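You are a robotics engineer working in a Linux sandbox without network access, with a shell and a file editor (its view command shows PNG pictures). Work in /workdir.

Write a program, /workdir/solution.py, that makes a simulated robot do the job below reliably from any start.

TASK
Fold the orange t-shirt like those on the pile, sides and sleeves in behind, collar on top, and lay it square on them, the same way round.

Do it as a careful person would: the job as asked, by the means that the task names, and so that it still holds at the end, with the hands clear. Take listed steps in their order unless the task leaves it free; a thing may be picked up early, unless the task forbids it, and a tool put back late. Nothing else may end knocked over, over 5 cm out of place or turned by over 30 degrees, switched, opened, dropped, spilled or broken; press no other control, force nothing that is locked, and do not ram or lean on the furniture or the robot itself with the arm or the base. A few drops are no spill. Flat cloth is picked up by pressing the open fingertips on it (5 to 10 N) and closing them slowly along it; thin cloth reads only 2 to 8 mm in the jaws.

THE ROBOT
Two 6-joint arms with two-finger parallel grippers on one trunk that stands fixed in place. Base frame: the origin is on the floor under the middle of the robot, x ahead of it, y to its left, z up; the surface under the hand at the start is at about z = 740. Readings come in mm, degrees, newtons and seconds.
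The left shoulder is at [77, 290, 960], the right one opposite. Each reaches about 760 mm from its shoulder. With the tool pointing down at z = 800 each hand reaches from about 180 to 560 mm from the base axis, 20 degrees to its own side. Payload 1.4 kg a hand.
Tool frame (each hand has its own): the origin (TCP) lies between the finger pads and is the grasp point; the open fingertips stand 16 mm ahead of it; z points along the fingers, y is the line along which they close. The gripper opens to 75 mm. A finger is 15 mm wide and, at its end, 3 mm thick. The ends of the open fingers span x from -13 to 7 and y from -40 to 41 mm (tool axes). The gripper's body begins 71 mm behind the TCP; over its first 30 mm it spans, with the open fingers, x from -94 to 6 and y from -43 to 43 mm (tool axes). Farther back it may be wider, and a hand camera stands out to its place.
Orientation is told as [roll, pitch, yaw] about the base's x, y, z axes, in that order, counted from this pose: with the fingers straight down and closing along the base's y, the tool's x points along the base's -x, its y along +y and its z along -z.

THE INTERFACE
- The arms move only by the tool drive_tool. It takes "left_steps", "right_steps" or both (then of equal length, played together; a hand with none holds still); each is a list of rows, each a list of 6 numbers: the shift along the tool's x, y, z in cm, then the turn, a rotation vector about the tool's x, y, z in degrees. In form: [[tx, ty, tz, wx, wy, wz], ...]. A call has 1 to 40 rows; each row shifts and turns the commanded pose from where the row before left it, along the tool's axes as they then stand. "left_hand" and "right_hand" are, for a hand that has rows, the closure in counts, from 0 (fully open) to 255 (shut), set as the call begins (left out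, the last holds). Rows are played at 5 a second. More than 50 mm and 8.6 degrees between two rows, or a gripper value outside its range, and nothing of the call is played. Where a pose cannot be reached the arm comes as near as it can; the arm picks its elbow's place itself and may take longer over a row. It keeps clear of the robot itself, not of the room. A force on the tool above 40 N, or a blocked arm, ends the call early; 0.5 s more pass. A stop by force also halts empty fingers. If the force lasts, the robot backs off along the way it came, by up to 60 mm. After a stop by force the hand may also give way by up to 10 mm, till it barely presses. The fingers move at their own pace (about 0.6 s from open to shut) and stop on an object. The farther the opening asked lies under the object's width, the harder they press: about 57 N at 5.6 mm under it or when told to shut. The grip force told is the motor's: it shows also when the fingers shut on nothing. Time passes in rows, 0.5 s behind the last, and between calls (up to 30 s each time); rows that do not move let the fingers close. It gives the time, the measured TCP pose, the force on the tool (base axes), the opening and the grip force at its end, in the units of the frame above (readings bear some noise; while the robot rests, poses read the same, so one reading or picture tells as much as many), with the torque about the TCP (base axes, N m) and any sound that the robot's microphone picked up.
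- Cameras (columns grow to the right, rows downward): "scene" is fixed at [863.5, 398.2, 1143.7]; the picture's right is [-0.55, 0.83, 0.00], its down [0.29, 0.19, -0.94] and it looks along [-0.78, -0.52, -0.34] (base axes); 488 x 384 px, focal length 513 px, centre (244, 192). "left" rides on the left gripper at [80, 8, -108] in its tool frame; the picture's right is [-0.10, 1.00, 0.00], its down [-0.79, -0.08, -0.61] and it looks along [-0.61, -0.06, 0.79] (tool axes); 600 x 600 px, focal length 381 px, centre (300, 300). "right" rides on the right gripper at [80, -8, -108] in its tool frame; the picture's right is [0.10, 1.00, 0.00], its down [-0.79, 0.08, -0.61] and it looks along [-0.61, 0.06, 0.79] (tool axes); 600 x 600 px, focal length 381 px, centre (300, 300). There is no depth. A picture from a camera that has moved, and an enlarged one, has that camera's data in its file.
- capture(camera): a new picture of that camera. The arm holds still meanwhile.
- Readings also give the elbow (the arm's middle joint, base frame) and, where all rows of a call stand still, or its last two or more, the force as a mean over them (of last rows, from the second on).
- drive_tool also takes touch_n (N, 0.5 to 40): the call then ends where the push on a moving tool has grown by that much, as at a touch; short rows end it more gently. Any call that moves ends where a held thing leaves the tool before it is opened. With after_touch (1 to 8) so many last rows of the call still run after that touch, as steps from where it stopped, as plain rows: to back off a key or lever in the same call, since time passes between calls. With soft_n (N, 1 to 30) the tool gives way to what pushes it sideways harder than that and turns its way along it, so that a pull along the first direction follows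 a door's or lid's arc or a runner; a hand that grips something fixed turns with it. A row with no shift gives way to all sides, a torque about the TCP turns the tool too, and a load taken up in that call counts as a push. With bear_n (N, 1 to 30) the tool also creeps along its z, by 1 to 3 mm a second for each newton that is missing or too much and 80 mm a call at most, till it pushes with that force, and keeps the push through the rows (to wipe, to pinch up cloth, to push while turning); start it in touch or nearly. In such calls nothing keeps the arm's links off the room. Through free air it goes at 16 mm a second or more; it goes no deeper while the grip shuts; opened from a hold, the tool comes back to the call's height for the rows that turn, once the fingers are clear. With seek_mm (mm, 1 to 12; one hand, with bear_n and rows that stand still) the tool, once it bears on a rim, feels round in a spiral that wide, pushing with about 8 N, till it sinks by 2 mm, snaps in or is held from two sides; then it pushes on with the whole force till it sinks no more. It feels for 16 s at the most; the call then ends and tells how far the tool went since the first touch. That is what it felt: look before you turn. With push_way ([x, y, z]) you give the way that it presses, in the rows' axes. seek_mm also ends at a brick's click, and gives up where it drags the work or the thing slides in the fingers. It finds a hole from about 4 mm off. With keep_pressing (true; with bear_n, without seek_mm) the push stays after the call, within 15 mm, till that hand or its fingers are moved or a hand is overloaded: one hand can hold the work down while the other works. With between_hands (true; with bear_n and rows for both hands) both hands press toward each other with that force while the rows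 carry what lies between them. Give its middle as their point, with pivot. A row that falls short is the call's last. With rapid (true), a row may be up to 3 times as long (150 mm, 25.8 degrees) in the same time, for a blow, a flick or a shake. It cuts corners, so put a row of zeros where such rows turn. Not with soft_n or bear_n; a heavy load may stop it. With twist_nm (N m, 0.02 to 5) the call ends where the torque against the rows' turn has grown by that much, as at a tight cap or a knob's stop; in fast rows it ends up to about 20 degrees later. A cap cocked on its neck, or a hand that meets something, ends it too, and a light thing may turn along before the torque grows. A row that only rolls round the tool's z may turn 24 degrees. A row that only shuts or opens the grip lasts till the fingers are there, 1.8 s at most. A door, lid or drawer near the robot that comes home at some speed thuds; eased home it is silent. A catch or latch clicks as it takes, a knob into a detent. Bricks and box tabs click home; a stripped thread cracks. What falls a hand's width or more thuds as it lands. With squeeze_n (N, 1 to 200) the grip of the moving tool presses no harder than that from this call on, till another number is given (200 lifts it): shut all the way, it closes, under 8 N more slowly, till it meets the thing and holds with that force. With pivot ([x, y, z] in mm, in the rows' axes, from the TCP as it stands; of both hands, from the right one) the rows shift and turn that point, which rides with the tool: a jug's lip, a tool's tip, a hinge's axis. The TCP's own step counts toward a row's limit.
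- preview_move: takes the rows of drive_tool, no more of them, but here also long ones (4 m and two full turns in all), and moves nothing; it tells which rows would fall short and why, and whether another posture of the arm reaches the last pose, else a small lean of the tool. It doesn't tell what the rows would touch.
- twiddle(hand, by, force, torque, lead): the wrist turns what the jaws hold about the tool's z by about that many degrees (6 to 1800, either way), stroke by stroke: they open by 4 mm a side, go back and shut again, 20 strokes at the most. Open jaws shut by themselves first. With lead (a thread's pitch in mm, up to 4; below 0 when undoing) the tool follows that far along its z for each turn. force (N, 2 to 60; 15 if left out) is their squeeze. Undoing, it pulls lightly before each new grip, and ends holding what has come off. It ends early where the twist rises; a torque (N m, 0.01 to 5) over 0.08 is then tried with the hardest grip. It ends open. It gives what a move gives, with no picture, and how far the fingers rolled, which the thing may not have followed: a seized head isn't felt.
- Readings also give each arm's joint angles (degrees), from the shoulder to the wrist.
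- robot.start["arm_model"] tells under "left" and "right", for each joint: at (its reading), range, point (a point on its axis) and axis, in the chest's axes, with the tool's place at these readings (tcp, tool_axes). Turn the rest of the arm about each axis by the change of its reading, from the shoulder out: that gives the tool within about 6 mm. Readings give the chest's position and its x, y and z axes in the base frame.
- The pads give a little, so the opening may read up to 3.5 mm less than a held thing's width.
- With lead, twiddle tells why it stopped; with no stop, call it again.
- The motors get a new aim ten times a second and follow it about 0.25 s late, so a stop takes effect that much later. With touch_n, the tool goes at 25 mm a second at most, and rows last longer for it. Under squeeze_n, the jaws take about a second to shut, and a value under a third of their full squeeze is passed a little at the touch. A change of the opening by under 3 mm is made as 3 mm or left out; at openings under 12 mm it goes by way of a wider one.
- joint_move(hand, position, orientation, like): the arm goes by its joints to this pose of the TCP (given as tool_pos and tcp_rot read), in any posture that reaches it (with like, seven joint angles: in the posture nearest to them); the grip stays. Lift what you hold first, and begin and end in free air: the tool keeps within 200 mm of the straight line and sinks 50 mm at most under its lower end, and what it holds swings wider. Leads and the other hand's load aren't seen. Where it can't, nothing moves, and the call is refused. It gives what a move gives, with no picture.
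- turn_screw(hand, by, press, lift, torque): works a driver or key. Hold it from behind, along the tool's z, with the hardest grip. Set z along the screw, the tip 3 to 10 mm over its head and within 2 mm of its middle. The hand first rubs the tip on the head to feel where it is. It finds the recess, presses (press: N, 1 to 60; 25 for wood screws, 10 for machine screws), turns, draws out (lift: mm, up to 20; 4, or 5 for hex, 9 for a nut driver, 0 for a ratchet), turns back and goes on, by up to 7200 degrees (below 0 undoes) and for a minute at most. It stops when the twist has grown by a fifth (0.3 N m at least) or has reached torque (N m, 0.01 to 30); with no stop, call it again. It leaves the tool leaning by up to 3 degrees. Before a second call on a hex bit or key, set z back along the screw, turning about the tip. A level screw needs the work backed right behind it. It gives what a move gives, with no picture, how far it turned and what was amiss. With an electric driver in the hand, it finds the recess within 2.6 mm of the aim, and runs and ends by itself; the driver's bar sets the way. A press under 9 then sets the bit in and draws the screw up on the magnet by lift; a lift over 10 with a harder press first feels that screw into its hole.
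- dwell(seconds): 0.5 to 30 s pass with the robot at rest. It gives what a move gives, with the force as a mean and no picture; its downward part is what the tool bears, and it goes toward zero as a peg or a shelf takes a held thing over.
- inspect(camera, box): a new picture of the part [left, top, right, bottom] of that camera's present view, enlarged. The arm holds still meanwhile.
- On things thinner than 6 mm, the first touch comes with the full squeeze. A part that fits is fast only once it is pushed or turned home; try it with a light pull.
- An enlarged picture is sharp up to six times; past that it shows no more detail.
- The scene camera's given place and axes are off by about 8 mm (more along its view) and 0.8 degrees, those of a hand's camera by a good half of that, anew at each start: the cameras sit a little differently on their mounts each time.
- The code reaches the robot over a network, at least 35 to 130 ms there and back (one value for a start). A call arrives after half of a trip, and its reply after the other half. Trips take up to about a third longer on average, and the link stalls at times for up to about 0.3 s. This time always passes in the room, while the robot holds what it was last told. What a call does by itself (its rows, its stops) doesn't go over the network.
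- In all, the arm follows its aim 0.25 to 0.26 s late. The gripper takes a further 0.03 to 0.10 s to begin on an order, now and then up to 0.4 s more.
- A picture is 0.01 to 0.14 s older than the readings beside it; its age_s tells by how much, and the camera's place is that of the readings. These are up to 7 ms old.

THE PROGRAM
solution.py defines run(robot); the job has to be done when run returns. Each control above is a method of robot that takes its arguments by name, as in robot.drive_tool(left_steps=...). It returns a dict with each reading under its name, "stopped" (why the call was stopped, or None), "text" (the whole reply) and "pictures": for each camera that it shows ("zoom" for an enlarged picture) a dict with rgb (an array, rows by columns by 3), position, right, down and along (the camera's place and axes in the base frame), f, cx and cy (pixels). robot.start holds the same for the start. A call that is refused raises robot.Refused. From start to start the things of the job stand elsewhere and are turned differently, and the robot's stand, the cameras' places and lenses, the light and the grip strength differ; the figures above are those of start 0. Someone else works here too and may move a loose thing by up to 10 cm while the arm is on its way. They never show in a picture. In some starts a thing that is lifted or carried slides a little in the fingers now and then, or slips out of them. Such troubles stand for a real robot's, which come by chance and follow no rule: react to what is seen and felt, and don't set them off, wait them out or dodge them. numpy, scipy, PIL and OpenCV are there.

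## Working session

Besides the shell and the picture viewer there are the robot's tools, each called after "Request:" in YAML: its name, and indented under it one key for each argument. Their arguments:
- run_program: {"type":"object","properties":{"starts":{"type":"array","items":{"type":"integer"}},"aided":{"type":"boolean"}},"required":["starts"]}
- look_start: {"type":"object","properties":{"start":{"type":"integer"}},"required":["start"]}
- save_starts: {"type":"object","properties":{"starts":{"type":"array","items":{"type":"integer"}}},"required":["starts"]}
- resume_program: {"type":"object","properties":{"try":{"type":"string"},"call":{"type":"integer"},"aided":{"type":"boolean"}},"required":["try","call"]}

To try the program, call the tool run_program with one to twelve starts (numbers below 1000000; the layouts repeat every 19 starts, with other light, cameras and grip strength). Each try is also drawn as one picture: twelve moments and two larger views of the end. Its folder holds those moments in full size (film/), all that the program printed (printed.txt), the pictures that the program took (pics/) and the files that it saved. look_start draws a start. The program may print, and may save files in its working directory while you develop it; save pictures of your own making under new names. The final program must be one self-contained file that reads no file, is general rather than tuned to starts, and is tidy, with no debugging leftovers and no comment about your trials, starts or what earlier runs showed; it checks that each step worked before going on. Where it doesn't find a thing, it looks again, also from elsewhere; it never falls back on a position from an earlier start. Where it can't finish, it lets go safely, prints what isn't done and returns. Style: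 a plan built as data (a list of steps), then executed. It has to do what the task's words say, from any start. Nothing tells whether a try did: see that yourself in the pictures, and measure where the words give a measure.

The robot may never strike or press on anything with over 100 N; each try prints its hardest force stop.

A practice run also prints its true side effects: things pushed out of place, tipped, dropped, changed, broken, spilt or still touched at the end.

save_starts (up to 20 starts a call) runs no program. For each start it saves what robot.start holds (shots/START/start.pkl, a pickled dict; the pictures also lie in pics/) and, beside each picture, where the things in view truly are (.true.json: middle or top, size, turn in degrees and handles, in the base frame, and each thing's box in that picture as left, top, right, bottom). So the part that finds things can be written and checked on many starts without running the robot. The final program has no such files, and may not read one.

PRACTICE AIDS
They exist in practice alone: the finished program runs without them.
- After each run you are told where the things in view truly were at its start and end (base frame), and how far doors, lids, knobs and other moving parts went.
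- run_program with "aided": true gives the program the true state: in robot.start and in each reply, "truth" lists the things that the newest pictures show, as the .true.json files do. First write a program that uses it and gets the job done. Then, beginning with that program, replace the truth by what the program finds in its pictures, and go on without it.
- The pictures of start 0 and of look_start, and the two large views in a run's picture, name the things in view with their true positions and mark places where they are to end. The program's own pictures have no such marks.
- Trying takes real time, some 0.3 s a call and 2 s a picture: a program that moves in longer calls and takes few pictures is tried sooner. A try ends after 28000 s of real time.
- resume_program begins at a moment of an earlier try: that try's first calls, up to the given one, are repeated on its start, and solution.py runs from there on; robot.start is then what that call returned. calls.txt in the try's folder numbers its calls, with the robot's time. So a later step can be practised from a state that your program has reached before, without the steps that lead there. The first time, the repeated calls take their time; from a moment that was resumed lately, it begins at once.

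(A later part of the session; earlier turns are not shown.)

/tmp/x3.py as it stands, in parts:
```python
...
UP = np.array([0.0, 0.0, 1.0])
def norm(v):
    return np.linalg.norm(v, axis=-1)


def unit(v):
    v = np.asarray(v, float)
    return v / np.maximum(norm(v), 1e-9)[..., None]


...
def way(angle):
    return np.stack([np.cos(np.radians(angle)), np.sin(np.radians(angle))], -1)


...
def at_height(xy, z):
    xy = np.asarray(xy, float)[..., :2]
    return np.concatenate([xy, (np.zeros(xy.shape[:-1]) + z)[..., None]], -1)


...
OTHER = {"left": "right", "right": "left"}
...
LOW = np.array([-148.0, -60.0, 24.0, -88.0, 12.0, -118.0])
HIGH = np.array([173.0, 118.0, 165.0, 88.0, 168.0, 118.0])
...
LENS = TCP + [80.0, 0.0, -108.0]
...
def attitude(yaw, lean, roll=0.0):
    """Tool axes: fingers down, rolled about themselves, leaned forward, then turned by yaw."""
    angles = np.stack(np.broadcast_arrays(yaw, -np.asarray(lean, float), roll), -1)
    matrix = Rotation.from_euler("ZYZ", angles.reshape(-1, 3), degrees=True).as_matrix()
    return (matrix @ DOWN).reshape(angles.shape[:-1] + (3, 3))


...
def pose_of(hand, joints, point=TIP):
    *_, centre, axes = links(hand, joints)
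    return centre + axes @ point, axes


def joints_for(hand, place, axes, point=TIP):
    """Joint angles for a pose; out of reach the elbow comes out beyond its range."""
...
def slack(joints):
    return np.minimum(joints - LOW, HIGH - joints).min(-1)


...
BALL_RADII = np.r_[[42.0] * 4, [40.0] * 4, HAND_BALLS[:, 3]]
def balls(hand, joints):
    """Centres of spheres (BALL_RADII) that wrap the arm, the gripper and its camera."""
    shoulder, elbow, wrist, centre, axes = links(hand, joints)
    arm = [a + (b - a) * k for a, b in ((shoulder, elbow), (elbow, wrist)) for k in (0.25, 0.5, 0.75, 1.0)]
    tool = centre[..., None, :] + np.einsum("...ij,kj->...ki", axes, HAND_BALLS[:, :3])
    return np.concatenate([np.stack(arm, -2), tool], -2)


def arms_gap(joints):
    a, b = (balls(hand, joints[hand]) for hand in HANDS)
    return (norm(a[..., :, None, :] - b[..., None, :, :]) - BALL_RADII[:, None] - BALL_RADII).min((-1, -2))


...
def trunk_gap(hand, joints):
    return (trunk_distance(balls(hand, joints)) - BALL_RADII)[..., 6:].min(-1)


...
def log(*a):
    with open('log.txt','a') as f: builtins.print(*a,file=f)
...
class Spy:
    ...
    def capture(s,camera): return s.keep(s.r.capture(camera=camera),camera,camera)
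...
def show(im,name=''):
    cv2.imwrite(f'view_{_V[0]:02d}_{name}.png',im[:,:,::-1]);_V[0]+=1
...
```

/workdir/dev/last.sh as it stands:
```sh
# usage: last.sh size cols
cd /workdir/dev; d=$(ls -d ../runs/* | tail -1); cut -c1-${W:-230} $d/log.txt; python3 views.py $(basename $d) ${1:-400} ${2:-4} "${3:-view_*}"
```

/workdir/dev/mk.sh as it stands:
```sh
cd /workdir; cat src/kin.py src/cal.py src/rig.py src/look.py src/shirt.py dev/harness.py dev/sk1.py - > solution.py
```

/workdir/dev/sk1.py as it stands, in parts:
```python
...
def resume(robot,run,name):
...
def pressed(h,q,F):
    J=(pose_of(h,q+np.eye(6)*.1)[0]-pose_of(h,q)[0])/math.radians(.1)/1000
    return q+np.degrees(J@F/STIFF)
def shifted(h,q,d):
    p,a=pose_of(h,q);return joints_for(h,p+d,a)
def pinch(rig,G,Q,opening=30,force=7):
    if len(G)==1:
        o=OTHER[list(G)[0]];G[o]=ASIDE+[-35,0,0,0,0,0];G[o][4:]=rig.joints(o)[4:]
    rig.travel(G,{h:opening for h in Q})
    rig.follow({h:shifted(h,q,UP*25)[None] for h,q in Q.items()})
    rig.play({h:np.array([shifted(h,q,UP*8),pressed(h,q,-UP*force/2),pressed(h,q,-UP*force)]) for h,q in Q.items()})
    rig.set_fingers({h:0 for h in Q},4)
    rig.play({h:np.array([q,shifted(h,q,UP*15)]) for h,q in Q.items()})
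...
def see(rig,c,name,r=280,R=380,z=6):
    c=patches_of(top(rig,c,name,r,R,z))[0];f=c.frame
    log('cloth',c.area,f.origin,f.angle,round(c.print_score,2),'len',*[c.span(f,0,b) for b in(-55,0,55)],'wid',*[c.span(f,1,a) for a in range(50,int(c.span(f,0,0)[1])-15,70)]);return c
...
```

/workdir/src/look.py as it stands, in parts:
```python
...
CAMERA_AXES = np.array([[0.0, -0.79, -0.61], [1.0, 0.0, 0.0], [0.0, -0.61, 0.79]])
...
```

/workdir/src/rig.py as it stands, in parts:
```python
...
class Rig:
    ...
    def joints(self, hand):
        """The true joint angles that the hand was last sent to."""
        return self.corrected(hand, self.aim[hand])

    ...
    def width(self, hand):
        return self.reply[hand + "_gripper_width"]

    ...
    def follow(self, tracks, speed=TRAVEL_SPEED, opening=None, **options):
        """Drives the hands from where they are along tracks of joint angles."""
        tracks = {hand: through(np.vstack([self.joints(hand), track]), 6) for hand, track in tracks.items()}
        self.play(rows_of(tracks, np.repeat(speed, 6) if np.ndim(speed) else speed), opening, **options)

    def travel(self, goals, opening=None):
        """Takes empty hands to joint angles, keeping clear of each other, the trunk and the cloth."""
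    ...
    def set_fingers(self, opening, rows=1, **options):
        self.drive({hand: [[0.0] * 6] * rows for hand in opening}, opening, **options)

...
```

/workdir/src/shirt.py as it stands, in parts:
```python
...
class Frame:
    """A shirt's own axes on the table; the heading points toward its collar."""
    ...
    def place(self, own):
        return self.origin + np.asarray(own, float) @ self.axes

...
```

```bash
cd /workdir; cat src/cal.py
```

```text
# ---------------------------------------------------------------- pictures and self-calibration

TABLE_Z = 740.0
GRIPPER_IN_VIEW = np.array([[0, 600], [0, 395], [150, 228], [238, 228], [238, 405], [355, 405], [355, 228],
                            [450, 228], [600, 395], [600, 600]])
FINGER_ENDS = np.array([[5.5, -39.3, 16.0], [5.5, 39.3, 16.0]]) + TCP


def colours(rgb):
    """Masks of orange cloth and of the green table top."""
    r, g, b = cv2.split(blur(rgb, 0.8))
    return (r > 1.4 * g) & (r > 2.0 * b) & (r > 35), (g > 1.1 * r + 3) & (g > 0.8 * b) & (g > 25)


def find_fingertips(rgb):
    cloth, table = colours(rgb)
    found = {}
    for finger, left in enumerate((140, 350)):
        other = (~(cloth | table))[215:315, left:left + 110].astype(np.uint8)
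        other = cv2.morphologyEx(other, cv2.MORPH_OPEN, np.ones((3, 3), np.uint8))
        rows, columns = np.nonzero(other)
        if not len(rows) or not 10 < rows.min() < 78:
            continue
        top = rows.min()
        if all(4 < other[top + k].sum() < 14 + k for k in (6, 12, 20)) and np.ptp(columns[rows < top + 20]) < 34:
            found[finger] = np.array([left + columns[rows < top + 5].mean() + 0.5, 215.0 + top])
    return found


class Chart:
    """A raster over a level rectangle: rows run toward the robot, columns to its right."""

    def __init__(self, low, high, step):
        self.high, self.step = np.asarray(high, float), step
        self.shape = tuple(int(n) for n in (self.high - low) / step)

    def places(self):
        return self.high - np.moveaxis(np.indices(self.shape, np.float32), 0, -1) * self.step

    def place(self, pixels):
        return self.high - np.asarray(pixels, float)[..., ::-1] * self.step

    def pixel(self, places):
        return ((self.high - np.asarray(places, float)[..., :2]) / self.step)[..., ::-1]

    def read(self, image, places):
        column, row = np.moveaxis(np.rint(self.pixel(places)).astype(int), -1, 0)
        return image[np.clip(row, 0, self.shape[0] - 1), np.clip(column, 0, self.shape[1] - 1)]

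    def fill(self, polygon):
        corners = np.rint(self.pixel(polygon) * 8).astype(np.int32)
        return cv2.fillPoly(np.zeros(self.shape, np.uint8), [corners], 1, shift=3) > 0


TABLE_CHART = Chart((-100, -950), (1100, 950), 2.5)


def gravity_load(hand, joints):
    """Rough torque of the arm's own weight on each joint (N m)."""
    nudged = joints + np.r_[np.eye(6), -np.eye(6)] * 0.5
    _, elbow, wrist, centre, axes = links(hand, nudged)
    energy = 9.81e-3 * (1.1 * elbow[:, 2] + wrist[:, 2] + (centre + axes @ [9.0, 0.0, 56.0])[:, 2])
    return (energy[:6] - energy[6:]) / math.radians(1)


def error_terms(hand, joints):
    """Linear map from zero offsets, sag and play to the error of each joint's reading."""
    load = gravity_load(hand, joints)
    return np.hstack([np.eye(6), -np.diag(load), -np.diag(np.tanh(load / 0.06))])


class Shot:
    """A hand camera's picture, with the best known place of the camera."""

    def __init__(self, hand, picture, joints):
        self.hand, self.joints, self.rgb = hand, joints, np.asarray(picture["rgb"], np.uint8)
        self.focal, self.centre = picture["f"], np.array([picture["cx"], picture["cy"]])
        self.position = np.array(picture["position"], float)
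        self.axes = np.column_stack([picture["right"], picture["down"], picture["along"]])
        wrist, tool = pose_of(hand, joints, np.zeros(3))
        self.mount = tool.T @ (self.position - wrist), tool.T @ self.axes
        self.terms = error_terms(hand, joints)
        self.clear = cv2.fillPoly(np.ones(self.rgb.shape[:2], np.uint8), [GRIPPER_IN_VIEW], 0)

    def camera(self, errors):
        """The camera's place and axes, given errors of the joints (6) and of its mount (6)."""
        wrist, tool = pose_of(self.hand, self.joints + errors[..., :6], np.zeros(3))
        position = wrist + np.einsum("...ij,...j->...i", tool, self.mount[0] + errors[..., 6:9])
        return position, tool @ self.mount[1] @ turn(errors[..., 9:12])

    def pixel(self, points):
        v = (points - self.position) @ self.axes
        return v[..., :2] / np.maximum(v[..., 2:], 1.0) * self.focal + self.centre

    def rays(self, pixels):
        return at_height((pixels - self.centre) / self.focal, 1.0)

    def place(self, pixels, z):
        v = self.rays(pixels) @ self.axes.T
        return self.position[:2] + v[..., :2] * (z - self.position[2]) / np.minimum(v[..., 2:], -1e-3)

    def laid_on(self, chart, z, *images):
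        """The images as they would lie on a level plane at that height."""
        frame = np.column_stack([[0, -chart.step, 0], [-chart.step, 0, 0], at_height(chart.high, z) - self.position])
        lens = np.array([[self.focal, 0, self.centre[0] - 0.5], [0, self.focal, self.centre[1] - 0.5], [0, 0, 1]])
        return [cv2.warpPerspective(image, lens @ self.axes.T @ frame, chart.shape[::-1],
                                    flags=cv2.INTER_LINEAR | cv2.WARP_INVERSE_MAP) for image in images]

    def steepness(self):
        """For each pixel, how squarely it looks down; zero on the gripper and toward the horizon."""
        size = self.rgb.shape[1::-1]
        pixels = np.stack(np.meshgrid(*(np.arange(5, n, 10) for n in size)), -1)
        down = cv2.resize((-unit(self.rays(pixels)) @ self.axes[2]).astype(np.float32), size)
        return down * (down > 0.3) * self.clear


class Grain:
    """The mottle of the table top in one shot, seen from above."""
    PATCH = 16

    def __init__(self, shot, z):
        self.position, self.axes = shot.position, shot.axes
        table = cv2.erode((colours(shot.rgb)[1] & (shot.steepness() > 0.4)).astype(np.uint8), disc(4))
        fineness = (shot.position[2] - z) / shot.focal / TABLE_CHART.step
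        light = blur(np.log(shot.rgb.sum(2, dtype=np.float32) + 10), max(0.4, 0.5 / fineness))
        light, table = shot.laid_on(TABLE_CHART, z, light, table.astype(np.float32))
        table = (table > 0.99).astype(np.float32)

        def mean(image, sigma):
            return blur(image * table, sigma) / np.maximum(blur(table, sigma), 1e-3)

        mottle = mean(light, 1.0) - mean(light, 3.0)
        table = cv2.erode(table, disc(3))
        self.mottle = mottle * table / (np.sqrt(mean(mottle ** 2, 6.0)) + 1e-3)
        self.usable = cv2.blur(table, (2 * self.PATCH,) * 2) > 0.75
        self.z = z

    def rays(self, pixels):
        v = (at_height(TABLE_CHART.place(pixels), self.z) - self.position) @ self.axes
        return v / v[:, 2:]

    def match(self, other, search):
        """Rays of both cameras that meet the same spots of the table, or None."""
        half, edge = self.PATCH, self.PATCH + search
        spots = np.argwhere((self.usable & other.usable)[edge:-edge - 1:18, edge:-edge - 1:18]) * 18 + edge
        pairs = []
        for row, column in spots[::len(spots) // 70 + 1]:
            score = cv2.matchTemplate(other.mottle[row - edge:row + edge + 1, column - edge:column + edge + 1],
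                                      self.mottle[row - half:row + half + 1, column - half:column + half + 1],
                                      cv2.TM_CCORR) / (2 * half + 1) ** 2
            y, x = np.unravel_index(score.argmax(), score.shape)
            if 0 < y < 2 * search and 0 < x < 2 * search and score[y, x] > 0.15:
                dx, dy = ((a - c) / (2 * (a - 2 * b + c)) for a, b, c in (score[y, x - 1:x + 2], score[y - 1:y + 2, x]))
                pairs.append([[column, row], [column + x + dx - search, row + y + dy - search]])
        if len(pairs) < 7:
            return None
        here, there = (np.ascontiguousarray(p) for p in np.moveaxis(np.array(pairs, np.float32), 1, 0))
        fit, good = cv2.estimateAffine2D(here, there, ransacReprojThreshold=1.6)
        if fit is None or good.sum() < max(7, 0.3 * len(pairs)) or np.abs(fit[:, :2] - np.eye(2)).max() > 0.2:
            return None
        good = good[:, 0] > 0
        return self.rays(here[good]), other.rays(there[good])


class Calibration:
    """Finds the errors of the joint readings and camera mounts from overlapping views of the table."""
    HAND_SPREAD = np.r_[[1.3, 0.7, 1.3, 2.5, 1.7, 2.8], [0, 0.06, 0.1, 0.5, 0.4, 0], [0, 0, 0, 0.3, 0.3, 0.2],
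                        [3.5] * 3, [0.4] * 3]
    SHOT_SPREAD = np.array([0.2, 0.12, 0.12, 0.15, 0.25, 0.2])
    SHARED = 2 * len(HAND_SPREAD) + 1

    def __init__(self):
        self.shots, self.grains, self.ties = [], [], {}
        self.fingertips = {(hand, finger): [] for hand in HANDS for finger in (0, 1)}
        self.values = np.zeros(self.SHARED)

    @property
    def table_z(self):
        return TABLE_Z + self.values[0]

    def part(self, hand):
        first = 1 + HANDS.index(hand) * len(self.HAND_SPREAD)
        return np.arange(first, first + len(self.HAND_SPREAD))

    def joint_error(self, hand, joints):
        return error_terms(hand, joints) @ self.values[self.part(hand)[:18]]

    def chain(self, index):
        """Linear map from all unknowns to one shot's joint errors, mount errors and table height."""
        shot = self.shots[index]
        part = self.part(shot.hand)
        chain = np.zeros((13, len(self.values)))
        chain[:6, part[:18]] = shot.terms
        chain[6:12, part[18:]] = chain[:6, self.SHARED + 6 * index:self.SHARED + 6 * index + 6] = np.eye(6)
        chain[12, 0] = 1.0
        return chain

    def add(self, shot, fingers_open):
        self.shots.append(shot)
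        self.values = np.r_[self.values, np.zeros(6)]
        index = len(self.shots) - 1
        shot.position, shot.axes = shot.camera(self.chain(index) @ self.values)
        self.grains.append(Grain(shot, self.table_z))
        if fingers_open:
            for finger, pixel in find_fingertips(shot.rgb).items():
                self.fingertips[shot.hand, finger].append(pixel)
        self.tie(index, 10 if self.settled(shot.hand) else 36)
        self.solve()

    def settled(self, hand):
        return len({i for pair in self.ties for i in pair if self.shots[i].hand == hand}) >= 5

    def tie(self, index, search):
        grain = self.grains[index]
        shared = [(grain.usable[::6, ::6] & other.usable[::6, ::6]).sum() for other in self.grains[:index]]
        for other in np.argsort(shared)[::-1][:5]:
            rays = grain.match(self.grains[other], search)
            if rays is not None:
                self.ties[index, int(other)] = rays

    def refine(self):
        self.grains = [Grain(shot, self.table_z) for shot in self.shots]
        self.ties = {}
        for index in range(1, len(self.shots)):
            self.tie(index, 12)
        self.solve()

    def solve(self):
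        spread = np.r_[2.0, self.HAND_SPREAD, self.HAND_SPREAD, np.tile(self.SHOT_SPREAD, len(self.shots))]
        prior = 1.0 / np.maximum(spread, 1e-4) ** 2
        chains = [self.chain(index) for index in range(len(self.shots))]
        nudges = np.r_[np.zeros((1, 13)), np.eye(13) * 0.01]
        for tolerance in (40.0, 12.0, 4.0, 2.5):
            errors = [chain @ self.values + nudges for chain in chains]
            cameras = [shot.camera(e) for shot, e in zip(self.shots, errors)]
            normal, slope = np.diag(prior), prior * self.values

            def on_table(index, rays):
                position, axes = cameras[index]
                v = rays @ axes.transpose(0, 2, 1)
                drop = TABLE_Z + errors[index][:, 12] - position[:, 2]
                spots = (position[:, None, :2] + v[..., :2] * drop[:, None, None] / v[..., 2:]).reshape(14, -1)
                return spots[0], (spots[1:] - spots[0]).T / 0.01

            for (a, b), (rays_a, rays_b) in self.ties.items():
                (spots_a, slopes_a), (spots_b, slopes_b) = on_table(a, rays_a), on_table(b, rays_b)
                miss = spots_a - spots_b
                weight = np.repeat(0.25 / (1 + (norm(miss.reshape(-1, 2)) / tolerance) ** 2), 2)
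                slopes, chain = np.hstack([slopes_a, -slopes_b]), np.vstack([chains[a], chains[b]])
                used = np.flatnonzero(chain.any(0))
                slopes = slopes @ chain[:, used]
                normal[np.ix_(used, used)] += slopes.T @ (slopes * weight[:, None])
                slope[used] += slopes.T @ (weight * miss)
            for (hand, finger), pixels in self.fingertips.items():
                if pixels:
                    index = next(i for i, shot in enumerate(self.shots) if shot.hand == hand)
                    shot, e = self.shots[index], errors[index]
                    v = np.einsum("ki,kij->kj", FINGER_ENDS[finger] - shot.mount[0] - e[:, 6:9],
                                  shot.mount[1] @ turn(e[:, 9:12]))
                    seen = v[:, :2] / v[:, 2:] * shot.focal + shot.centre
                    slopes = (seen[1:] - seen[0]).T / 0.01 @ chains[index]
                    normal += slopes.T @ slopes / 4.0
                    slope += slopes.T @ (seen[0] - np.median(pixels, 0)) / 4.0
            self.values -= np.linalg.solve(normal, slope)
        for shot, chain in zip(self.shots, chains):
            shot.position, shot.axes = shot.camera(chain @ self.values)
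```

```bash
cd /workdir; cat src/look.py src/shirt.py dev/sk0.py dev/e5.py dev/dry.py dev/u.py dev/views.py; cut -c1-260 runs/019_start19/log.txt
```

```text
# ---------------------------------------------------------------- looking at the table

CAMERA_AXES = np.array([[0.0, -0.79, -0.61], [1.0, 0.0, 0.0], [0.0, -0.61, 0.79]])


def view_quality(hand, joints, spots):
    """How well the hand's camera would see each spot, from 0 to 1."""
    lens, axes = pose_of(hand, joints, LENS)
    rays = spots - lens[:, None]
    v = rays @ (axes @ turn([0, 0, 5.7 * SIDE[hand]]) @ CAMERA_AXES)
    x, y = v[..., 0] / np.maximum(v[..., 2], 1), v[..., 1] / np.maximum(v[..., 2], 1)
    seen = (np.abs(x) < 0.74) & (y > -0.74) & (y < -0.22 + np.maximum(np.abs(x) - 0.42, 0))
    return seen * (unit(rays)[..., 2] ** 2)


def viewpoint(rig, hand, spots, seen, other):
    """Joint angles from which the hand adds most to what is seen of the spots."""
    chance = np.random.default_rng(0)
    low, high = np.array([-100, -30, 45, 20, 35, -110]), np.array([85, 60, 120, 80, 145, 110])
    joints, now = chance.uniform(low, high, (1200, 6)), rig.joints(hand)
    for scatter in (12.0, 7.0, 4.0, 2.0):
        quality = view_quality(hand, joints, spots)
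        tip = pose_of(hand, joints)[0]
        score = (np.maximum(quality, seen) + 0.25 * quality).mean(1) - np.abs(joints - now).max(1) / 2500
        score -= np.maximum(0, rig.table_z + 200 - tip[:, 2]) / 100
        top = np.argsort(-score)[:250]
        gap = np.minimum(arms_gap({hand: joints[top], OTHER[hand]: other}), trunk_gap(hand, joints[top]))
        best = joints[top[np.argsort(np.maximum(0, 70 - gap) / 100 - score[top])[:25]]]
        joints = np.r_[best, np.clip(np.repeat(best, 20, 0) + chance.normal(0, scatter, (500, 6)), low, high)]
    return best[0]


ASIDE = np.array([-5.0, -22.0, 100.0, 78.0, 90.0, 0.0])


def look_at(rig, places):
    """One shot of the places from each hand."""
    spots = at_height(places, rig.table_z)
    first = min(HANDS, key=lambda hand: abs(distance(hand, spots.mean(0)) - 480))
    goals = {first: viewpoint(rig, first, spots, 0.0, ASIDE)}
    goals[OTHER[first]] = viewpoint(rig, OTHER[first], spots, view_quality(first, goals[first][None], spots), goals[first])
    rig.travel(goals, {hand: FULL_OPENING for hand in HANDS})
    return [rig.survey_shot(hand) for hand in HANDS]


def around(centre, radius):
    offsets = grid(np.linspace(-1, 1, 9), np.linspace(-1, 1, 9))
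    return np.asarray(centre)[:2] + offsets[norm(offsets) < 1.1] * radius


class TopView:
    """Shots joined into one view from straight above."""

    def __init__(self, shots, chart, z):
        self.chart, self.shots = chart, shots
        self.rgb = np.zeros(chart.shape + (3,), np.uint8)
        self.table, self.cloth = np.zeros(chart.shape, bool), np.zeros(chart.shape, bool)
        best = np.zeros(chart.shape, np.float32)
        for shot in shots:
            cloth, table = colours(shot.rgb)
            rgb, steep, kinds = shot.laid_on(chart, z, shot.rgb, shot.steepness(),
                                             np.dstack([cloth, table, shot.steepness() > 0]).astype(np.float32))
            inside = kinds[..., 2] > 0.99
            better = inside & (steep > best)
            self.rgb[better], best[better] = rgb[better], steep[better]
            self.cloth |= inside & (kinds[..., 0] > 0.5)
            self.table |= inside & (kinds[..., 1] > 0.5)
        self.cloth &= ~self.table
        self.seen = best > 0
        self.ink = self.seen & ~np.logical_or(*colours(self.rgb))


# ---------------------------------------------------------------- the shirt as seen from above
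# Places on a shirt are (down, side): mm from the collar's tips toward the hem, and to the left of its middle.

def mirrored(half):
    half = np.array(half, float)
    return np.vstack([half, half[::-1] * [1, -1]])


OUTLINE = mirrored([[11, 0], [9, 38], [0, 54], [15, 66], [48, 134], [114, 248], [187, 200], [174, 161], [424, 157]])
EYE = np.array([[101.0, 33.0], [131.0, 46.5], [131.0, 18.0]])
PRINT = [EYE, EYE * [1, -1], mirrored([[135, 0], [147, 6.5]]),
         mirrored([[164, 14], [171, 25], [160, 35], [153, 55], [183, 38], [192, 16], [183, 9]])]
PRINT_MIDDLE = np.array([150.0, 0.0])


class Frame:
    """A shirt's own axes on the table; the heading points toward its collar."""

    def __init__(self, place, angle, own=(0.0, 0.0)):
        self.angle, self.up, self.left = float(angle), way(angle), across(way(angle))
        self.axes = np.array([-self.up, self.left])
        self.origin = np.asarray(place, float)[:2] - np.asarray(own) @ self.axes

    def place(self, own):
        return self.origin + np.asarray(own, float) @ self.axes

    def own(self, places):
        return (np.asarray(places)[..., :2] - self.origin) @ self.axes.T


def find_print(ink, chart):
    """The frame in which the chest print matches the dark pixels best, and how well (0 to 1)."""
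    def stencil(angle, step):
        patch = Chart((-75 - step / 2,) * 2, (72, 72), step)
        frame = Frame((0, 0), angle, PRINT_MIDDLE)
        return blur(sum(patch.fill(frame.place(shape)) for shape in PRINT), 2.0 / step)

    def best_of(image, high, step, angles):
        found = []
        for angle in angles:
            mark = stencil(angle, step)
            score = 2 * cv2.matchTemplate(image, mark, cv2.TM_CCORR) / (
                cv2.matchTemplate(image ** 2, np.ones_like(mark), cv2.TM_CCORR) + (mark ** 2).sum())
            found.append((score.max(), angle, high - 72 - step * np.array(np.unravel_index(score.argmax(), score.shape))))
        return max(found, key=lambda one: one[0])

    image, high = np.pad(blur(ink, 2.0 / chart.step), 100), chart.high + 100 * chart.step
    _, angle, place = best_of(image[::3, ::3], high, 3 * chart.step, range(0, 360, 8))
    row, column = np.maximum((high - place - 82) / chart.step, 0).astype(int)
    size = int(168 / chart.step)
    score, angle, place = best_of(image[row:row + size, column:column + size], high - chart.step * np.array([row, column]),
                                  chart.step, angle + np.arange(-7, 7.1, 0.5))
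    return Frame(place, wrap(angle), PRINT_MIDDLE), float(score)


class Cloth:
    """One patch of orange cloth in a top view."""

    def __init__(self, view, mask):
        self.view, self.chart = view, view.chart
        rim = max(cv2.findContours(mask.astype(np.uint8), cv2.RETR_EXTERNAL, cv2.CHAIN_APPROX_NONE)[0], key=len)
        self.mask = cv2.fillPoly(np.zeros(mask.shape, np.uint8), [rim], 1) > 0
        self.rim = self.chart.place(rim[:, 0])
        self.area = self.mask.sum() * self.chart.step ** 2
        self.middle = self.chart.place(np.argwhere(self.mask).mean(0)[::-1])
        self.frame, self.print_score = find_print(self.mask & view.ink, self.chart)

    def span(self, frame, axis, at):
        """Where the cloth begins and ends along one own axis, on a line at that value of the other."""
        own = np.moveaxis(np.meshgrid(np.arange(-330.0, 520.0), at + np.arange(-8, 9, 4)), 0, -1)
        inside = self.chart.read(self.mask, frame.place(own[..., ::-1] if axis else own))
        if not inside.any(1).all():
            raise Trouble("the shirt does not lie as expected")
        return np.median([line[on, 0][[0, -1]] for line, on in zip(own, inside)], 0)


def patches_of(view):
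    """The patches of cloth in a view, largest first."""
    solid = cv2.morphologyEx(view.cloth.astype(np.uint8), cv2.MORPH_CLOSE, disc(14 / view.chart.step)) > 0
    mask = cv2.morphologyEx((view.cloth | solid & ~view.table).astype(np.uint8), cv2.MORPH_OPEN, disc(2))
    count, labels, stats, _ = cv2.connectedComponentsWithStats(mask)
    areas = stats[:, cv2.CC_STAT_AREA] * view.chart.step ** 2
    return [Cloth(view, labels == k) for k in sorted(range(1, count), key=lambda k: -areas[k])[:4] if areas[k] > 8000]


def top(rig,c,name,r=330):
    tag(name);sh=look_at(rig,around(c,r));c=np.asarray(c[:2],float)
    v=TopView(sh,Chart(c-380,c+380,1.),rig.table_z+5);im=v.rgb.copy();t=rig.robot.tr
    for i,p in enumerate(t['own_corners']+[t['neck']]): cv2.putText(im,'hHsSn'[i],tuple((v.chart.pixel(p)+[-5,5]).astype(int).tolist()),0,.6,(255,255,255),2)
    show(im,name);log(name,t);return v
def joints_at(h,s): s=np.asarray(s,float);return joints_for(h,s[...,:3],attitude(s[...,3],s[...,4]))
def plan_grasps(rig,P,want={}):
    C={}
    for h,p in P.items():
        c=grid(outward(h,p)+np.arange(-90,91,15),np.arange(0,46,5));p=np.r_[p[:2],rig.table_z]
        s=np.c_[np.tile(p,(len(c),1)),c];ok=(slack(joints_at(h,s-[0,0,20,0,0]))>4)&(slack(joints_at(h,s+[0,0,70,0,0]))>4);s=s[ok]
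        if not len(s): raise Trouble(f'unreachable {h} {p}')
        cost=s[:,4]/30+np.abs(s[:,3]-outward(h,p))/150+(np.abs(wrap(s[:,3]-want[h],180))/40 if h in want else 0)
        C[h]=(s,cost)
    if len(C)==1: return {h:s[c.argmin()] for h,(s,c) in C.items()}
    gap=arms_gap({'left':joints_at('left',C['left'][0])[:,None],'right':joints_at('right',C['right'][0])[None]})
    c=C['left'][1][:,None]+C['right'][1]+np.maximum(0,65-gap);i,j=np.unravel_index(c.argmin(),c.shape);log('gap',gap[i,j])
    return {'left':C['left'][0][i],'right':C['right'][0][j]}
STIFF=np.array([80,80,80,20,10,10.])
def pressed(h,q,F):
    J=(pose_of(h,q+np.eye(6)*.1)[0]-pose_of(h,q)[0])/math.radians(.1)/1000
    return q+np.degrees(J@F/STIFF)
def pinch(rig,st,opening=36,force=8):
    up=lambda dz:{h:st[h]+[0,0,dz,0,0] for h in st}
    G={h:joints_at(h,s) for h,s in up(70).items()}
    if len(G)==1:
        o=OTHER[list(G)[0]]
        if arms_gap({**G,o:rig.aim(o)})<200: G[o]=ASIDE+[-25,0,0,0,0,0]
    rig.travel(G,{h:opening for h in st});[rig.survey_shot(h) for h in st]
    rig.play({h:np.array([joints_at(h,s+[0,0,30,0,0]),joints_at(h,s+[0,0,8,0,0]),pressed(h,joints_at(h,s),-UP*force/2),pressed(h,joints_at(h,s),-UP*force)]) for h,s in st.items()})
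    rig.set_fingers({h:0 for h in st})
    rig.play({h:np.array([joints_at(h,s),joints_at(h,s+[0,0,30,0,0])]) for h,s in st.items()})
    log('PINCH',opening,force,{h:(rig.width(h),st[h][3:]) for h in st})
def first_lay(robot):
    robot=Spy(robot);rig=_RIG[0]=Rig(robot)
    for h in HANDS: rig.calibration.add(Shot(h,robot.start['pictures'][h],rig.read_joints(h)),True)
    t=robot.tr;c=np.array(t['centre'])
    rig.travel({h:np.array([40,-15,90,80,122,-110.]) for h in HANDS});[rig.survey_shot(h) for h in HANDS]
    top(rig,c,'heap',200);rig.calibration.refine()
    P={'right':np.array(t['corners'][1]),'left':np.array(t['corners'][3])}
    pinch(rig,plan_grasps(rig,{h:p[:2]+20*unit(c[:2]-p[:2]) for h,p in P.items()}))
    rig.move(hold(480,1000,260),hold(480,1200,320),hold(680,1150,340),hold(620,950,340),hold(500,830,340),hold(330,770,340))
    rig.set_fingers({h:40 for h in HANDS});rig.move(hold(330,860,340))
    top(rig,[480,100],'laid');return robot,rig
def hold(x,z,w,yc=100,l=0): return {h:np.r_[x,yc+SIDE[h]*w/2,z,outward(h,[x,yc+SIDE[h]*w/2]),l] for h in HANDS}
VAR=int(os.getcwd().split('start')[-1].split('_')[0])//19 if 'start' in os.getcwd() else 0
def run(robot):
    robot,rig=first_lay(robot)
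    t=robot.tr;s,S=np.array(t['own_corners'][2][:2]),np.array(t['own_corners'][3][:2]);n=np.array(t['neck'][:2])
    a=unit(s-S);up=-across(a)
    k=[1,.8,.55][VAR%3];op=[36,24,36,50][VAR//3%4];fo=[8,8,5,8][VAR//3%4]
    P={'left':n+(s-n)*k-up*(16 if k==1 else 8)-a*10,'right':n+(S-n)*k-up*(16 if k==1 else 8)+a*10}
    pinch(rig,plan_grasps(rig,P),op,fo);w=norm(P['left']-P['right'])-10
    rig.move(hold(480,1000,w-20),hold(400,1200,w),hold(260,1190,w));log(robot.tr)
    rig.move(hold(270,1130,w),hold(380,960,w),hold(520,830,w),hold(670,765,w))
    rig.set_fingers({h:30 for h in HANDS});rig.move(hold(670,840,w))
    top(rig,[480,100],'flat')
    t=robot.tr;hh,H=np.array(t['own_corners'][0][:2]),np.array(t['own_corners'][1][:2]);c=np.array(t['centre'][:2])
    P={'left':H+unit(c-H)*20,'right':hh+unit(c-hh)*20}
    pinch(rig,plan_grasps(rig,P),op,fo);w=235
    rig.move(hold(380,1000,w-20),hold(500,1200,w),hold(670,1190,w));log(robot.tr)
    rig.move(hold(680,1120,w),hold(580,960,w),hold(440,830,w),hold(260,765,w))
    rig.set_fingers({h:30 for h in HANDS});rig.move(hold(260,840,w))
    top(rig,[480,100],'hem')
# dry-run the planning of an experiment
src=open('/workdir/solution.py').read()
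exec(src)
class R: table_z=740.
def resume(*a): return None,R
def top(*a,**k): pass
def carry(rig,P,**k):
    D,idx=dense(P);t=time.time();T,cost=plan_tracks(hov(D),lambda p:740.);T={h:t[1:-1] for h,t in T.items()};print('cost',cost,time.time()-t)
    for i in idx: print({h:np.round(stance_of(h,t[i])).astype(int).tolist() for h,t in T.items()},arms_gap(T)[i] if len(T)>1 else '')
run(None)
import sys,pickle,glob,time,os
for _f in os.environ.get('MODS','kin cal').split(): exec(compile(open(f'/workdir/src/{_f}.py').read(),f'/workdir/src/{_f}.py','exec'))
np.set_printoptions(suppress=True,linewidth=200,precision=2)
def load(run): return [pickle.load(open(f,'rb')) for f in sorted(glob.glob(f'/workdir/runs/{run}/snap_*.pkl'))]
def tile(ims,C,name='a'):
    ims=list(ims);H=max(i.shape[0] for i in ims);W=max(i.shape[1] for i in ims)
    ims=[cv2.copyMakeBorder(i if i.ndim==3 else np.dstack([i]*3),0,H-i.shape[0]+2,0,W-i.shape[1]+2,cv2.BORDER_CONSTANT) for i in ims]
    C=min(C,len(ims))
    while len(ims)%C: ims.append(ims[0]*0)
    cv2.imwrite(f'/workdir/pics/{name}.png',np.vstack([np.hstack(ims[i:i+C]) for i in range(0,len(ims),C)])[:,:,::-1])
def load(run):
    D=[pickle.load(open(f,'rb')) for f in sorted(glob.glob(f'/workdir/runs/{run}/snap_*.pkl'))]
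    for d in D:
        if d['rgb'].ndim==1: d['rgb']=cv2.imdecode(d['rgb'],1)
    return D
def stance_of(hand, joints):
    place, axes = pose_of(hand, joints)
    yaw = heading(axes[:, 1]) - 90.0
    yaw = outward(hand, place) + wrap(yaw - outward(hand, place))
    return np.r_[place, yaw, math.degrees(math.atan2(axes[:2, 2] @ way(yaw), -axes[2, 2]))]
# usage: views.py RUN size cols [pattern] [starts]
from u import *
run,S,C=sys.argv[1],int(sys.argv[2]),int(sys.argv[3]);pat=sys.argv[4] if len(sys.argv)>4 else 'view_*'
ims=[]
for d in sorted(glob.glob(f'/workdir/runs/{run}*'),key=lambda s:int(s.split('start')[-1].split('_')[0])):
    st=d.split('start')[-1]
    if len(sys.argv)>5 and st not in sys.argv[5].split(','): continue
    fs=sorted(f for p in pat.split(',') for f in glob.glob(d+'/'+p))
    for f in fs:
        im=cv2.imread(f)[:,:,::-1];k=S/max(im.shape[:2]);im=np.ascontiguousarray(cv2.resize(im,None,fx=k,fy=k,interpolation=cv2.INTER_AREA))
        cv2.putText(im,st+':'+os.path.basename(f)[5:-4],(3,12),0,.4,(255,255,255),1);ims.append(im)
    if os.environ.get('ROWS'):
        while len(ims)%C: ims.append(ims[0]*0)
tile(ims,C)
## flat
44 real 5 sim 100.4  | l5 [ 295  196 1180  114  -39] off [-1  2 -1] F [-0.4 -0.8 -1.8] w 75.0 | r5 [ 296  -84 1258  -92  -48] off [0 0 0] F [ 0.4  0.8 -1.5] w 75.0
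flat {'name': 'orange t-shirt', 'centre': [517.0, 148.0, 744.0], 'corners': [[631.0, -96.0, 742.0], [738.0, 252.0, 758.0], [301.0, 278.0, 750.0], [333.0, -43.0, 742.0]], 'top_z': 773.0, 'own_corners': [[339.0, -42.0, 750.0], [628.0, -85.0, 746.0], [724.0, 246.
SAVED flat call 46
cloth 139353.0 [530.7 363.2] 84.0 0.83 len [  2. 430.] [ 13. 426.] [ 11. 422.] wid [-166.  142.] [-202.  237.] [-165.  157.] [-163.  151.] [-162.  147.] [-162.  151.]
cost 8.154621500120356 {'left': [[436, 322, 740, 84, 0], [464, 325, 840, 69, 8], [589, 292, 1070, 10, 44], [755, 221, 1095, 2, 80], [755, 221, 1060, 2, 80], [623, 292, 905, 17, 38], [548, 332, 825, 47, 24], [473, 372, 752, 62, 8]], 'right': [[407, -23, 740, 84
47 real 14 sim 107.1  | l23 [434 319 801  84  -1] off [ 1 -4  6] F [-1.3 -0.6  0.8] w 44.1 | r23 [400 -20 806  84   1] off [-7  2  9] F [0.5 0.2 1. ] w 44.1
48 real 16 sim 107.9  | l1 [435 320 766  84  -1] off [ 2 -4  6] F [ 0.6  0.9 -0.3] w 44.1 | r1 [400 -19 771  84   1] off [-5  6 11] F [0.7 1.  1. ] w 44.1
49 real 23 sim 109.0  | l3 [432 320 737  84  -1] off [ 9 -4 13] F [-0.8  0.2  6.7] w 44.1 | r3 [396 -21 741  84   0] off [ 0  9 21] F [-1.5 -0.8  5.3] w 44.1
50 real 43 sim 111.4  | l4 [433 319 737  84  -1] off [10 -4 13] F [0.3 0.2 5.3] w 3.3 | r4 [397 -21 741  84   0] off [ 0  9 20] F [-0.   0.3  6.5] w 3.0
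51 real 50 sim 112.5  | l2 [431 319 751  84  -1] off [-5 -4 -8] F [-0.4 -0.9 -1.5] w 3.3 | r2 [398 -20 752  84   0] off [-9  2 -8] F [2.2 1.9 0.1] w 3.0
52 real 82 sim 116.9  | l19 [ 745  200 1096   -1   79] off [-12 -18   4] F [-6.4 -1.8 -1.5] w 3.3 | r19 [ 564 -114 1095   49   56] off [-6 15  3] F [-1.8  2.7 -3.6] w 3.0
54 real 123 sim 120.9  | l17 [468 362 753  61   5] off [-1 -8  6] F [-0.6 -1.8  1.8] w 3.3 | r17 [288  34 761  62   3] off [ 3 13 13] F [1.9 1.3 0.3] w 3.0
55 real 181 sim 126.7  | l2 [471 365 752  62   6] off [ 1 -6  6] F [-0.  -0.2  0.3] w 20.4 | r2 [285  29 760  62   2] off [ 0  9 13] F [0.5 0.3 0.5] w 20.1
56 real 187 sim 127.7  | l2 [470 367 811  62   6] off [-5 -5 -6] F [ 0.9  0.3 -0.4] w 20.4 | r2 [281  22 814  61   0] off [-6 -2 -3] F [ 0.3  0.6 -0.8] w 20.1
## x1
57 real 192 sim 131.5  | l15 [ 356  215 1148  109  -36] off [2 3 1] F [1.6 1.3 1. ] w 75.0 | r15 [ 323  -42 1244  170  -30] off [0 1 1] F [ 0.1  1.2 -0.6] w 74.7
x1 {'name': 'orange t-shirt', 'centre': [486.0, 161.0, 745.0], 'corners': [[486.0, -89.0, 756.0], [726.0, 157.0, 745.0], [476.0, 378.0, 754.0], [264.0, 27.0, 753.0]], 'top_z': 764.0, 'own_corners': [[295.0, 9.0, 742.0], [477.0, -85.0, 749.0], [719.0, 166.0, 74
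SAVED x1 call 59
cloth 110826.0 [554.4 369.9] 65.0 0.83 len [ 15. 434.] [ 19. 428.] [  4. 429.] wid [-138.   90.] [-229.   95.] [-200.   99.] [-146.  101.] [-142.  111.] [-136.  117.]
cost 2.7646213267582094 {'left': [[614, 285, 740, 65, 31], [585, 315, 840, 65, 24], [490, 370, 935, 65, 16], [494, 368, 915, 65, 16], [562, 336, 835, 65, 16], [631, 304, 754, 65, 38]], 'right': [[444, -33, 740, 65, 8], [400, -29, 840, 65, 8], [296, 8, 935, 65,
60 real 202 sim 136.5  | l15 [613 282 800  65  37] off [-2 -2  3] F [-4.5  1.5  0.3] w 44.1 | r15 [436 -30 806  65   8] off [-6  5 12] F [ 0.4 -0.7  0.4] w 44.7
61 real 206 sim 137.2  | l1 [613 282 763  65  30] off [-1 -3  2] F [-1.2  1.5 -0.7] w 44.1 | r1 [434 -30 769  65   8] off [-7  5 10] F [ 0.3 -0.7  0.4] w 44.7
62 real 220 sim 139.0  | l3 [610 282 738  65  30] off [13 -4 29] F [ 1.  -1.   7.6] w 44.1 | r3 [432 -31 740  65   8] off [ 0  9 22] F [-1.3 -0.1  4.5] w 43.5
63 real 235 sim 141.3  | l4 [612 282 738  65  30] off [14 -4 29] F [ 0.2 -0.3  6.7] w 2.7 | r4 [432 -31 740  65   8] off [ 0 10 22] F [-0.7 -0.6  4.7] w 2.7
64 real 241 sim 142.3  | l2 [609 283 749  65  30] off [ -7  -2 -13] F [-3.1  0.5 -0.5] w 2.7 | r2 [431 -32 749  65   7] off [-13   0 -11] F [ 0.   0.2 -0.6] w 2.7
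65 real 254 sim 144.1  | l6 [479 362 930  65  13] off [-8 -7 -7] F [ 1.7 -0.6  0.3] w 2.7 | r6 [296  22 938  65  11] off [ 1 13 -2] F [ 0.9 -0.2 -1.2] w 2.7
67 real 271 sim 146.1  | l7 [623 292 751  65  35] off [ -9 -11   1] F [-5.7 -0.7  1.1] w 2.7 | r7 [437 -44 760  65  11] off [-2 12  9] F [0.  0.5 0.5] w 2.7
68 real 279 sim 147.3  | l2 [627 295 750  65  36] off [-5 -8 -1] F [ 0.3 -0.5  0.1] w 19.8 | r2 [431 -49 759  65   9] off [-7  8  7] F [-1.6 -0.8  0.3] w 19.8
69 real 283 sim 148.2  | l2 [625 301 805  65  43] off [ -7  -2 -14] F [-1.5  0.5 -1.5] w 19.8 | r2 [429 -52 812  65   8] off [-10   5  -7] F [-0.9 -0.6 -1.3] w 19.8
## x2
70 real 287 sim 151.9  | l15 [ 363  342 1134  140  -40] off [0 3 0] F [1.1 0.4 1.1] w 74.7 | r15 [ 231  -76 1189  177  -32] off [-3  2  7] F [ 1.4  0.5 -0.3] w 75.0
x2 {'name': 'orange t-shirt', 'centre': [483.0, 168.0, 748.0], 'corners': [[462.0, -69.0, 752.0], [649.0, 290.0, 761.0], [486.0, 367.0, 757.0], [287.0, 20.0, 749.0]], 'top_z': 771.0, 'own_corners': [[315.0, 4.0, 742.0], [416.0, -39.0, 746.0], [546.0, 273.0, 74
SAVED x2 call 72
cloth 81572.0 [579.4 358.9] 65.0 0.86 len [ 10. 431.] [ 19. 430.] [ 12. 427.] wid [-88. 107.] [-92. 107.] [-86. 108.] [-84. 113.] [-78. 116.] [-74. 121.]
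```

View /workdir/start0/pics/000_scene.png

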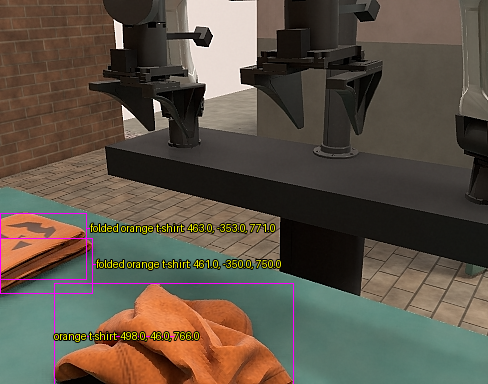

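```bash
cd /workdir; cat >> dev/sk1.py <<'E'
def watch(rig,hand,target,lens,other):
    ch=np.random.default_rng(0);J=ch.uniform(LOW+5,HIGH-5,(4000,6));target=np.array(target,float)
    for sc in(20,12,7,4,2,1):
        l,a=pose_of(hand,J,LENS);v=np.einsum('ni,nij->nj',unit(target-l),a@CAMERA_AXES)
        c=norm(l-lens)/100+norm(v-unit([0,-.45,1]))*6+np.abs(J-rig.joints(hand)).max(1)/400
        c+=np.maximum(0,800-(balls(hand,J)[...,2]-BALL_RADII).min(1))/10+np.maximum(0,70-trunk_gap(hand,J))/10
        for o in np.atleast_2d(other): c+=np.maximum(0,70-arms_gap({hand:J,OTHER[hand]:o}))/10
        b=J[np.argsort(c)[:30]];J=np.r_[b,np.clip(np.repeat(b,20,0)+ch.normal(0,sc,(600,6)),LOW+5,HIGH-5)]
    return b[0]
def cam(rig,h,name='c'): show(rig.robot.capture(camera=h)['pictures'][h]['rgb'][:300,100:500],name)
E
sh dev/mk.sh <<'E'
def run(robot):
    robot,rig=resume(robot,'019_start19','x2');z=rig.table_z;h='left'
    f=Frame((579.4,358.9),65);e=f.place([222,111]);yaw=-27.5;d=way(yaw);D=at_height(d,0)
    q1=joints_for(h,at_height(e+14*d,z),attitude(yaw,10))
    A=max((attitude(yaw,50,r) for r in(90,-90)),key=lambda a:slack(joints_for(h,at_height(e,z),a)))
    low=A[:,1]*-np.sign(A[2,1]);q2=joints_for(h,at_height(e-15*d,z)-low*25,A)
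    q3=joints_for(h,at_height(e+12*d,z),attitude(yaw+90,0));log(q1,q2,q3,trunk_gap(h,q2))
    w=watch(rig,'right',[*e,z+40],[280,60,900],[q1,q2,q3])
    def test(q,name):
        rig.follow({h:shifted(h,q,UP*80)[None]});cam(rig,'right',name);log('WIDTH',name,rig.width(h))
        rig.follow({h:shifted(h,q,UP*10)[None]});rig.set_fingers({h:40},2)
    rig.travel({h:shifted(h,q2,UP*50),'right':w},{h:44})
    rig.follow({h:np.array([shifted(h,q2,UP*10),pressed(h,q2,-UP*2)])},80)
    q=shifted(h,q2,D*45);rig.follow({h:pressed(h,q,-UP*2)[None]},60);cam(rig,'right','in')
    rig.set_fingers({h:0},3);test(q,'scoop');rig.follow({h:np.array([shifted(h,q2,UP*8),shifted(h,q2,UP*60)])});cam(rig,'right','after')
    pinch(rig,{h:shifted(h,q1,UP*60),'right':w},{h:q1},70);test(q1,'along');rig.follow({h:shifted(h,q1,UP*60)[None]});cam(rig,'right','after')
    pinch(rig,{h:shifted(h,q3,UP*60),'right':w},{h:q3},50);test(q3,'cross');rig.follow({h:shifted(h,q3,UP*60)[None]});cam(rig,'right','after')
    see(rig,[470,160],'end',240)
E
```

```text
(no output)
```

Request:
resume_program:
  try: "019_start19"
  call: 72
  aided: true

```text
start 19: the program crashed; ended at 164 s after 4 calls; force stops 1, the hardest at 40 N; side effects: none; picture: runs/020_start19/film.png
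truly, at the start (base frame, mm): orange t-shirt middle [498.0, 46.0, 766.0], its own corners (two of the hem, then the upper outer ends) [[516.0, 40.0, 741.0], [480.0, 96.0, 741.0], [457.0, 132.0, 745.0], [565.0, -26.0, 741.0]], the middle of its top edge [494.0, 161.0, 741.0], 24% lying open; folded orange t-shirt middle [463.0, -353.0, 771.0], turned -89.0 degrees; folded orange t-shirt middle [461.0, -350.0, 750.0], turned -91.0 degrees
truly, at the end (base frame, mm): orange t-shirt middle [483.0, 168.0, 748.0], its own corners (two of the hem, then the upper outer ends) [[315.0, 4.0, 742.0], [416.0, -39.0, 746.0], [546.0, 273.0, 743.0], [548.0, 238.0, 741.0]], the middle of its top edge [569.0, 337.0, 742.0], 55% lying open; folded orange t-shirt middle [461.0, -350.0, 750.0], turned -91.0 degrees; folded orange t-shirt middle [463.0, -353.0, 771.0], turned -89.0 degrees
Traceback (most recent call last):
  File "solution.py", line 945, in run
    q=shifted(h,q2,D*45);rig.follow({h:pressed(h,q,-UP*2)[None]},60);cam(rig,'right','in')
                         ~~~~~~~~~~^^^^^^^^^^^^^^^^^^^^^^^^^^^^^^^^^
  File "solution.py", line 610, in follow
    self.play(rows_of(tracks, np.repeat(speed, 6) if np.ndim(speed) else speed), opening, **options)
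    ~~~~~~~~~^^^^^^^^^^^^^^^^^^^^^^^^^^^^^^^^^^^^^^^^^^^^^^^^^^^^^^^^^^^^^^^^^^^^^^^^^^^^^^^^^^^^^^^
  File "solution.py", line 604, in play
    self.drive({hand: [self.step_to(hand, q) for q in joints[first:first + 40]] for hand, joints in rows.items()},
    ~~~~~~~~~~^^^^^^^^^^^^^^^^^^^^^^^^^^^^^^^^^^^^^^^^^^^^^^^^^^^^^^^^^^^^^^^^^^^^^^^^^^^^^^^^^^^^^^^^^^^^^^^^^^^^
  File "solution.py", line 599, in drive
    raise Trouble(f"a move was cut short: {fault}")
<run_path>.Trouble: a move was cut short: stopped in row 3 (left hand): the force on the tool passed its limit at 40 N (the readings are from after the stop); the commanded pose is now the measured one
```

```bash
cd /workdir; W=150 sh dev/last.sh 400 4
```

```text
[ 17.2  35.1 112.4  22.7  88.2 -10.1] [ -2.6  33.  159.2 -58.1  67.4  69.6] [  9.4  37.  110.1  32.9  90.   71.9] 52.23560653916611
74 real 247 sim 161.6  | l32 [382 200 811  64  -2] off [-1 -4  5] F [ 0.3  1.  -0.3] w 43.8 | r32 [341  20 868 -74 -65] off [-4  6  9] F [0.4 0.7 1.5]
75 real 248 sim 163.0  | l4 [377 200 758  65  -3] off [-3 -4  5] F [-1.7  1.4  3.3] w 43.8
76 real 250 sim 164.0 stopped in row 3 (left hand): the force on the tool passed its limit at 40 N (the readings | l4 [378 200 758  65  -4] off [-44  
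Traceback (most recent call last):
  File "/workdir/dev/views.py", line 14, in <module>
    tile(ims,C)
    ~~~~^^^^^^^
  File "/workdir/dev/u.py", line 6, in tile
    ims=list(ims);H=max(i.shape[0] for i in ims);W=max(i.shape[1] for i in ims)
                    ~~~^^^^^^^^^^^^^^^^^^^^^^^^^
ValueError: max() iterable argument is empty
```

View /workdir/pics/a.png

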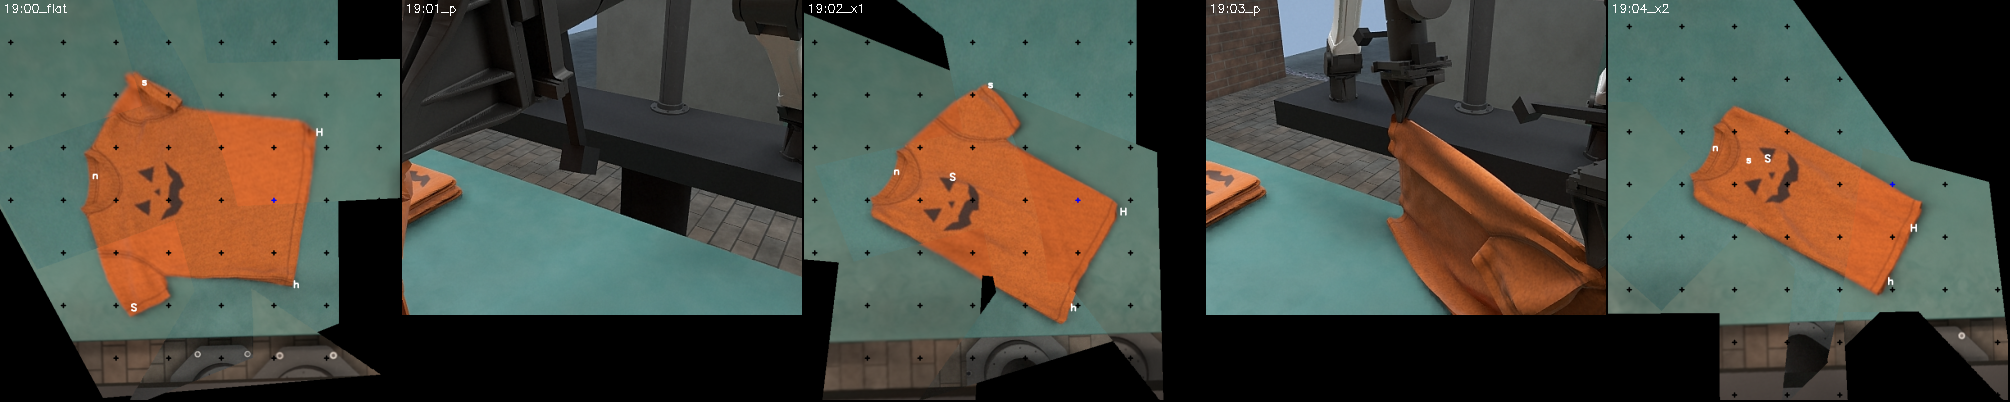

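```bash
cd /workdir; sh dev/mk.sh <<'E'
def run(robot):
    robot,rig=resume(robot,'019_start19','x2');z=rig.table_z;h='left'
    f=Frame((579.4,358.9),65);e=f.place([222,111]);yaw=-27.5;d=way(yaw);D=at_height(d,0)
    q1=joints_for(h,at_height(e+14*d,z),attitude(yaw,10))
    A=max((attitude(yaw,50,r) for r in(90,-90)),key=lambda a:slack(joints_for(h,at_height(e,z),a)))
    low=A[:,1]*-np.sign(A[2,1]);q2=joints_for(h,at_height(e-15*d,z)-low*25,A)
    q3=joints_for(h,at_height(e+12*d,z),attitude(yaw+90,0));log(q1,q2,q3,trunk_gap(h,q2),z)
    w=watch(rig,'right',[*e,z+40],[280,60,900],[q1,q2,q3])
    def test(q,name):
        rig.follow({h:shifted(h,q,UP*80)[None]});cam(rig,'right',name);log('WIDTH',name,rig.width(h))
        rig.follow({h:shifted(h,q,UP*10)[None]});rig.set_fingers({h:40},2)
    rig.travel({h:shifted(h,q2,UP*50),'right':w},{h:44})
    rig.follow({h:np.array([shifted(h,q2,UP*10),shifted(h,q2,UP*1)])},80)
    q=shifted(h,q2,D*45+UP*4);rig.follow({h:q[None]},60);cam(rig,'right','in')
    rig.set_fingers({h:0},3);test(q,'scoop');rig.follow({h:np.array([shifted(h,q2,UP*8),shifted(h,q2,UP*60)])});cam(rig,'right','after')
    pinch(rig,{h:shifted(h,q1,UP*60),'right':w},{h:q1},70);test(q1,'along');rig.follow({h:shifted(h,q1,UP*60)[None]});cam(rig,'right','after')
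    pinch(rig,{h:shifted(h,q3,UP*60),'right':w},{h:q3},50);test(q3,'cross');rig.follow({h:shifted(h,q3,UP*60)[None]});cam(rig,'right','after')
    see(rig,[470,160],'end',240)
E
```

```text
(no output)
```

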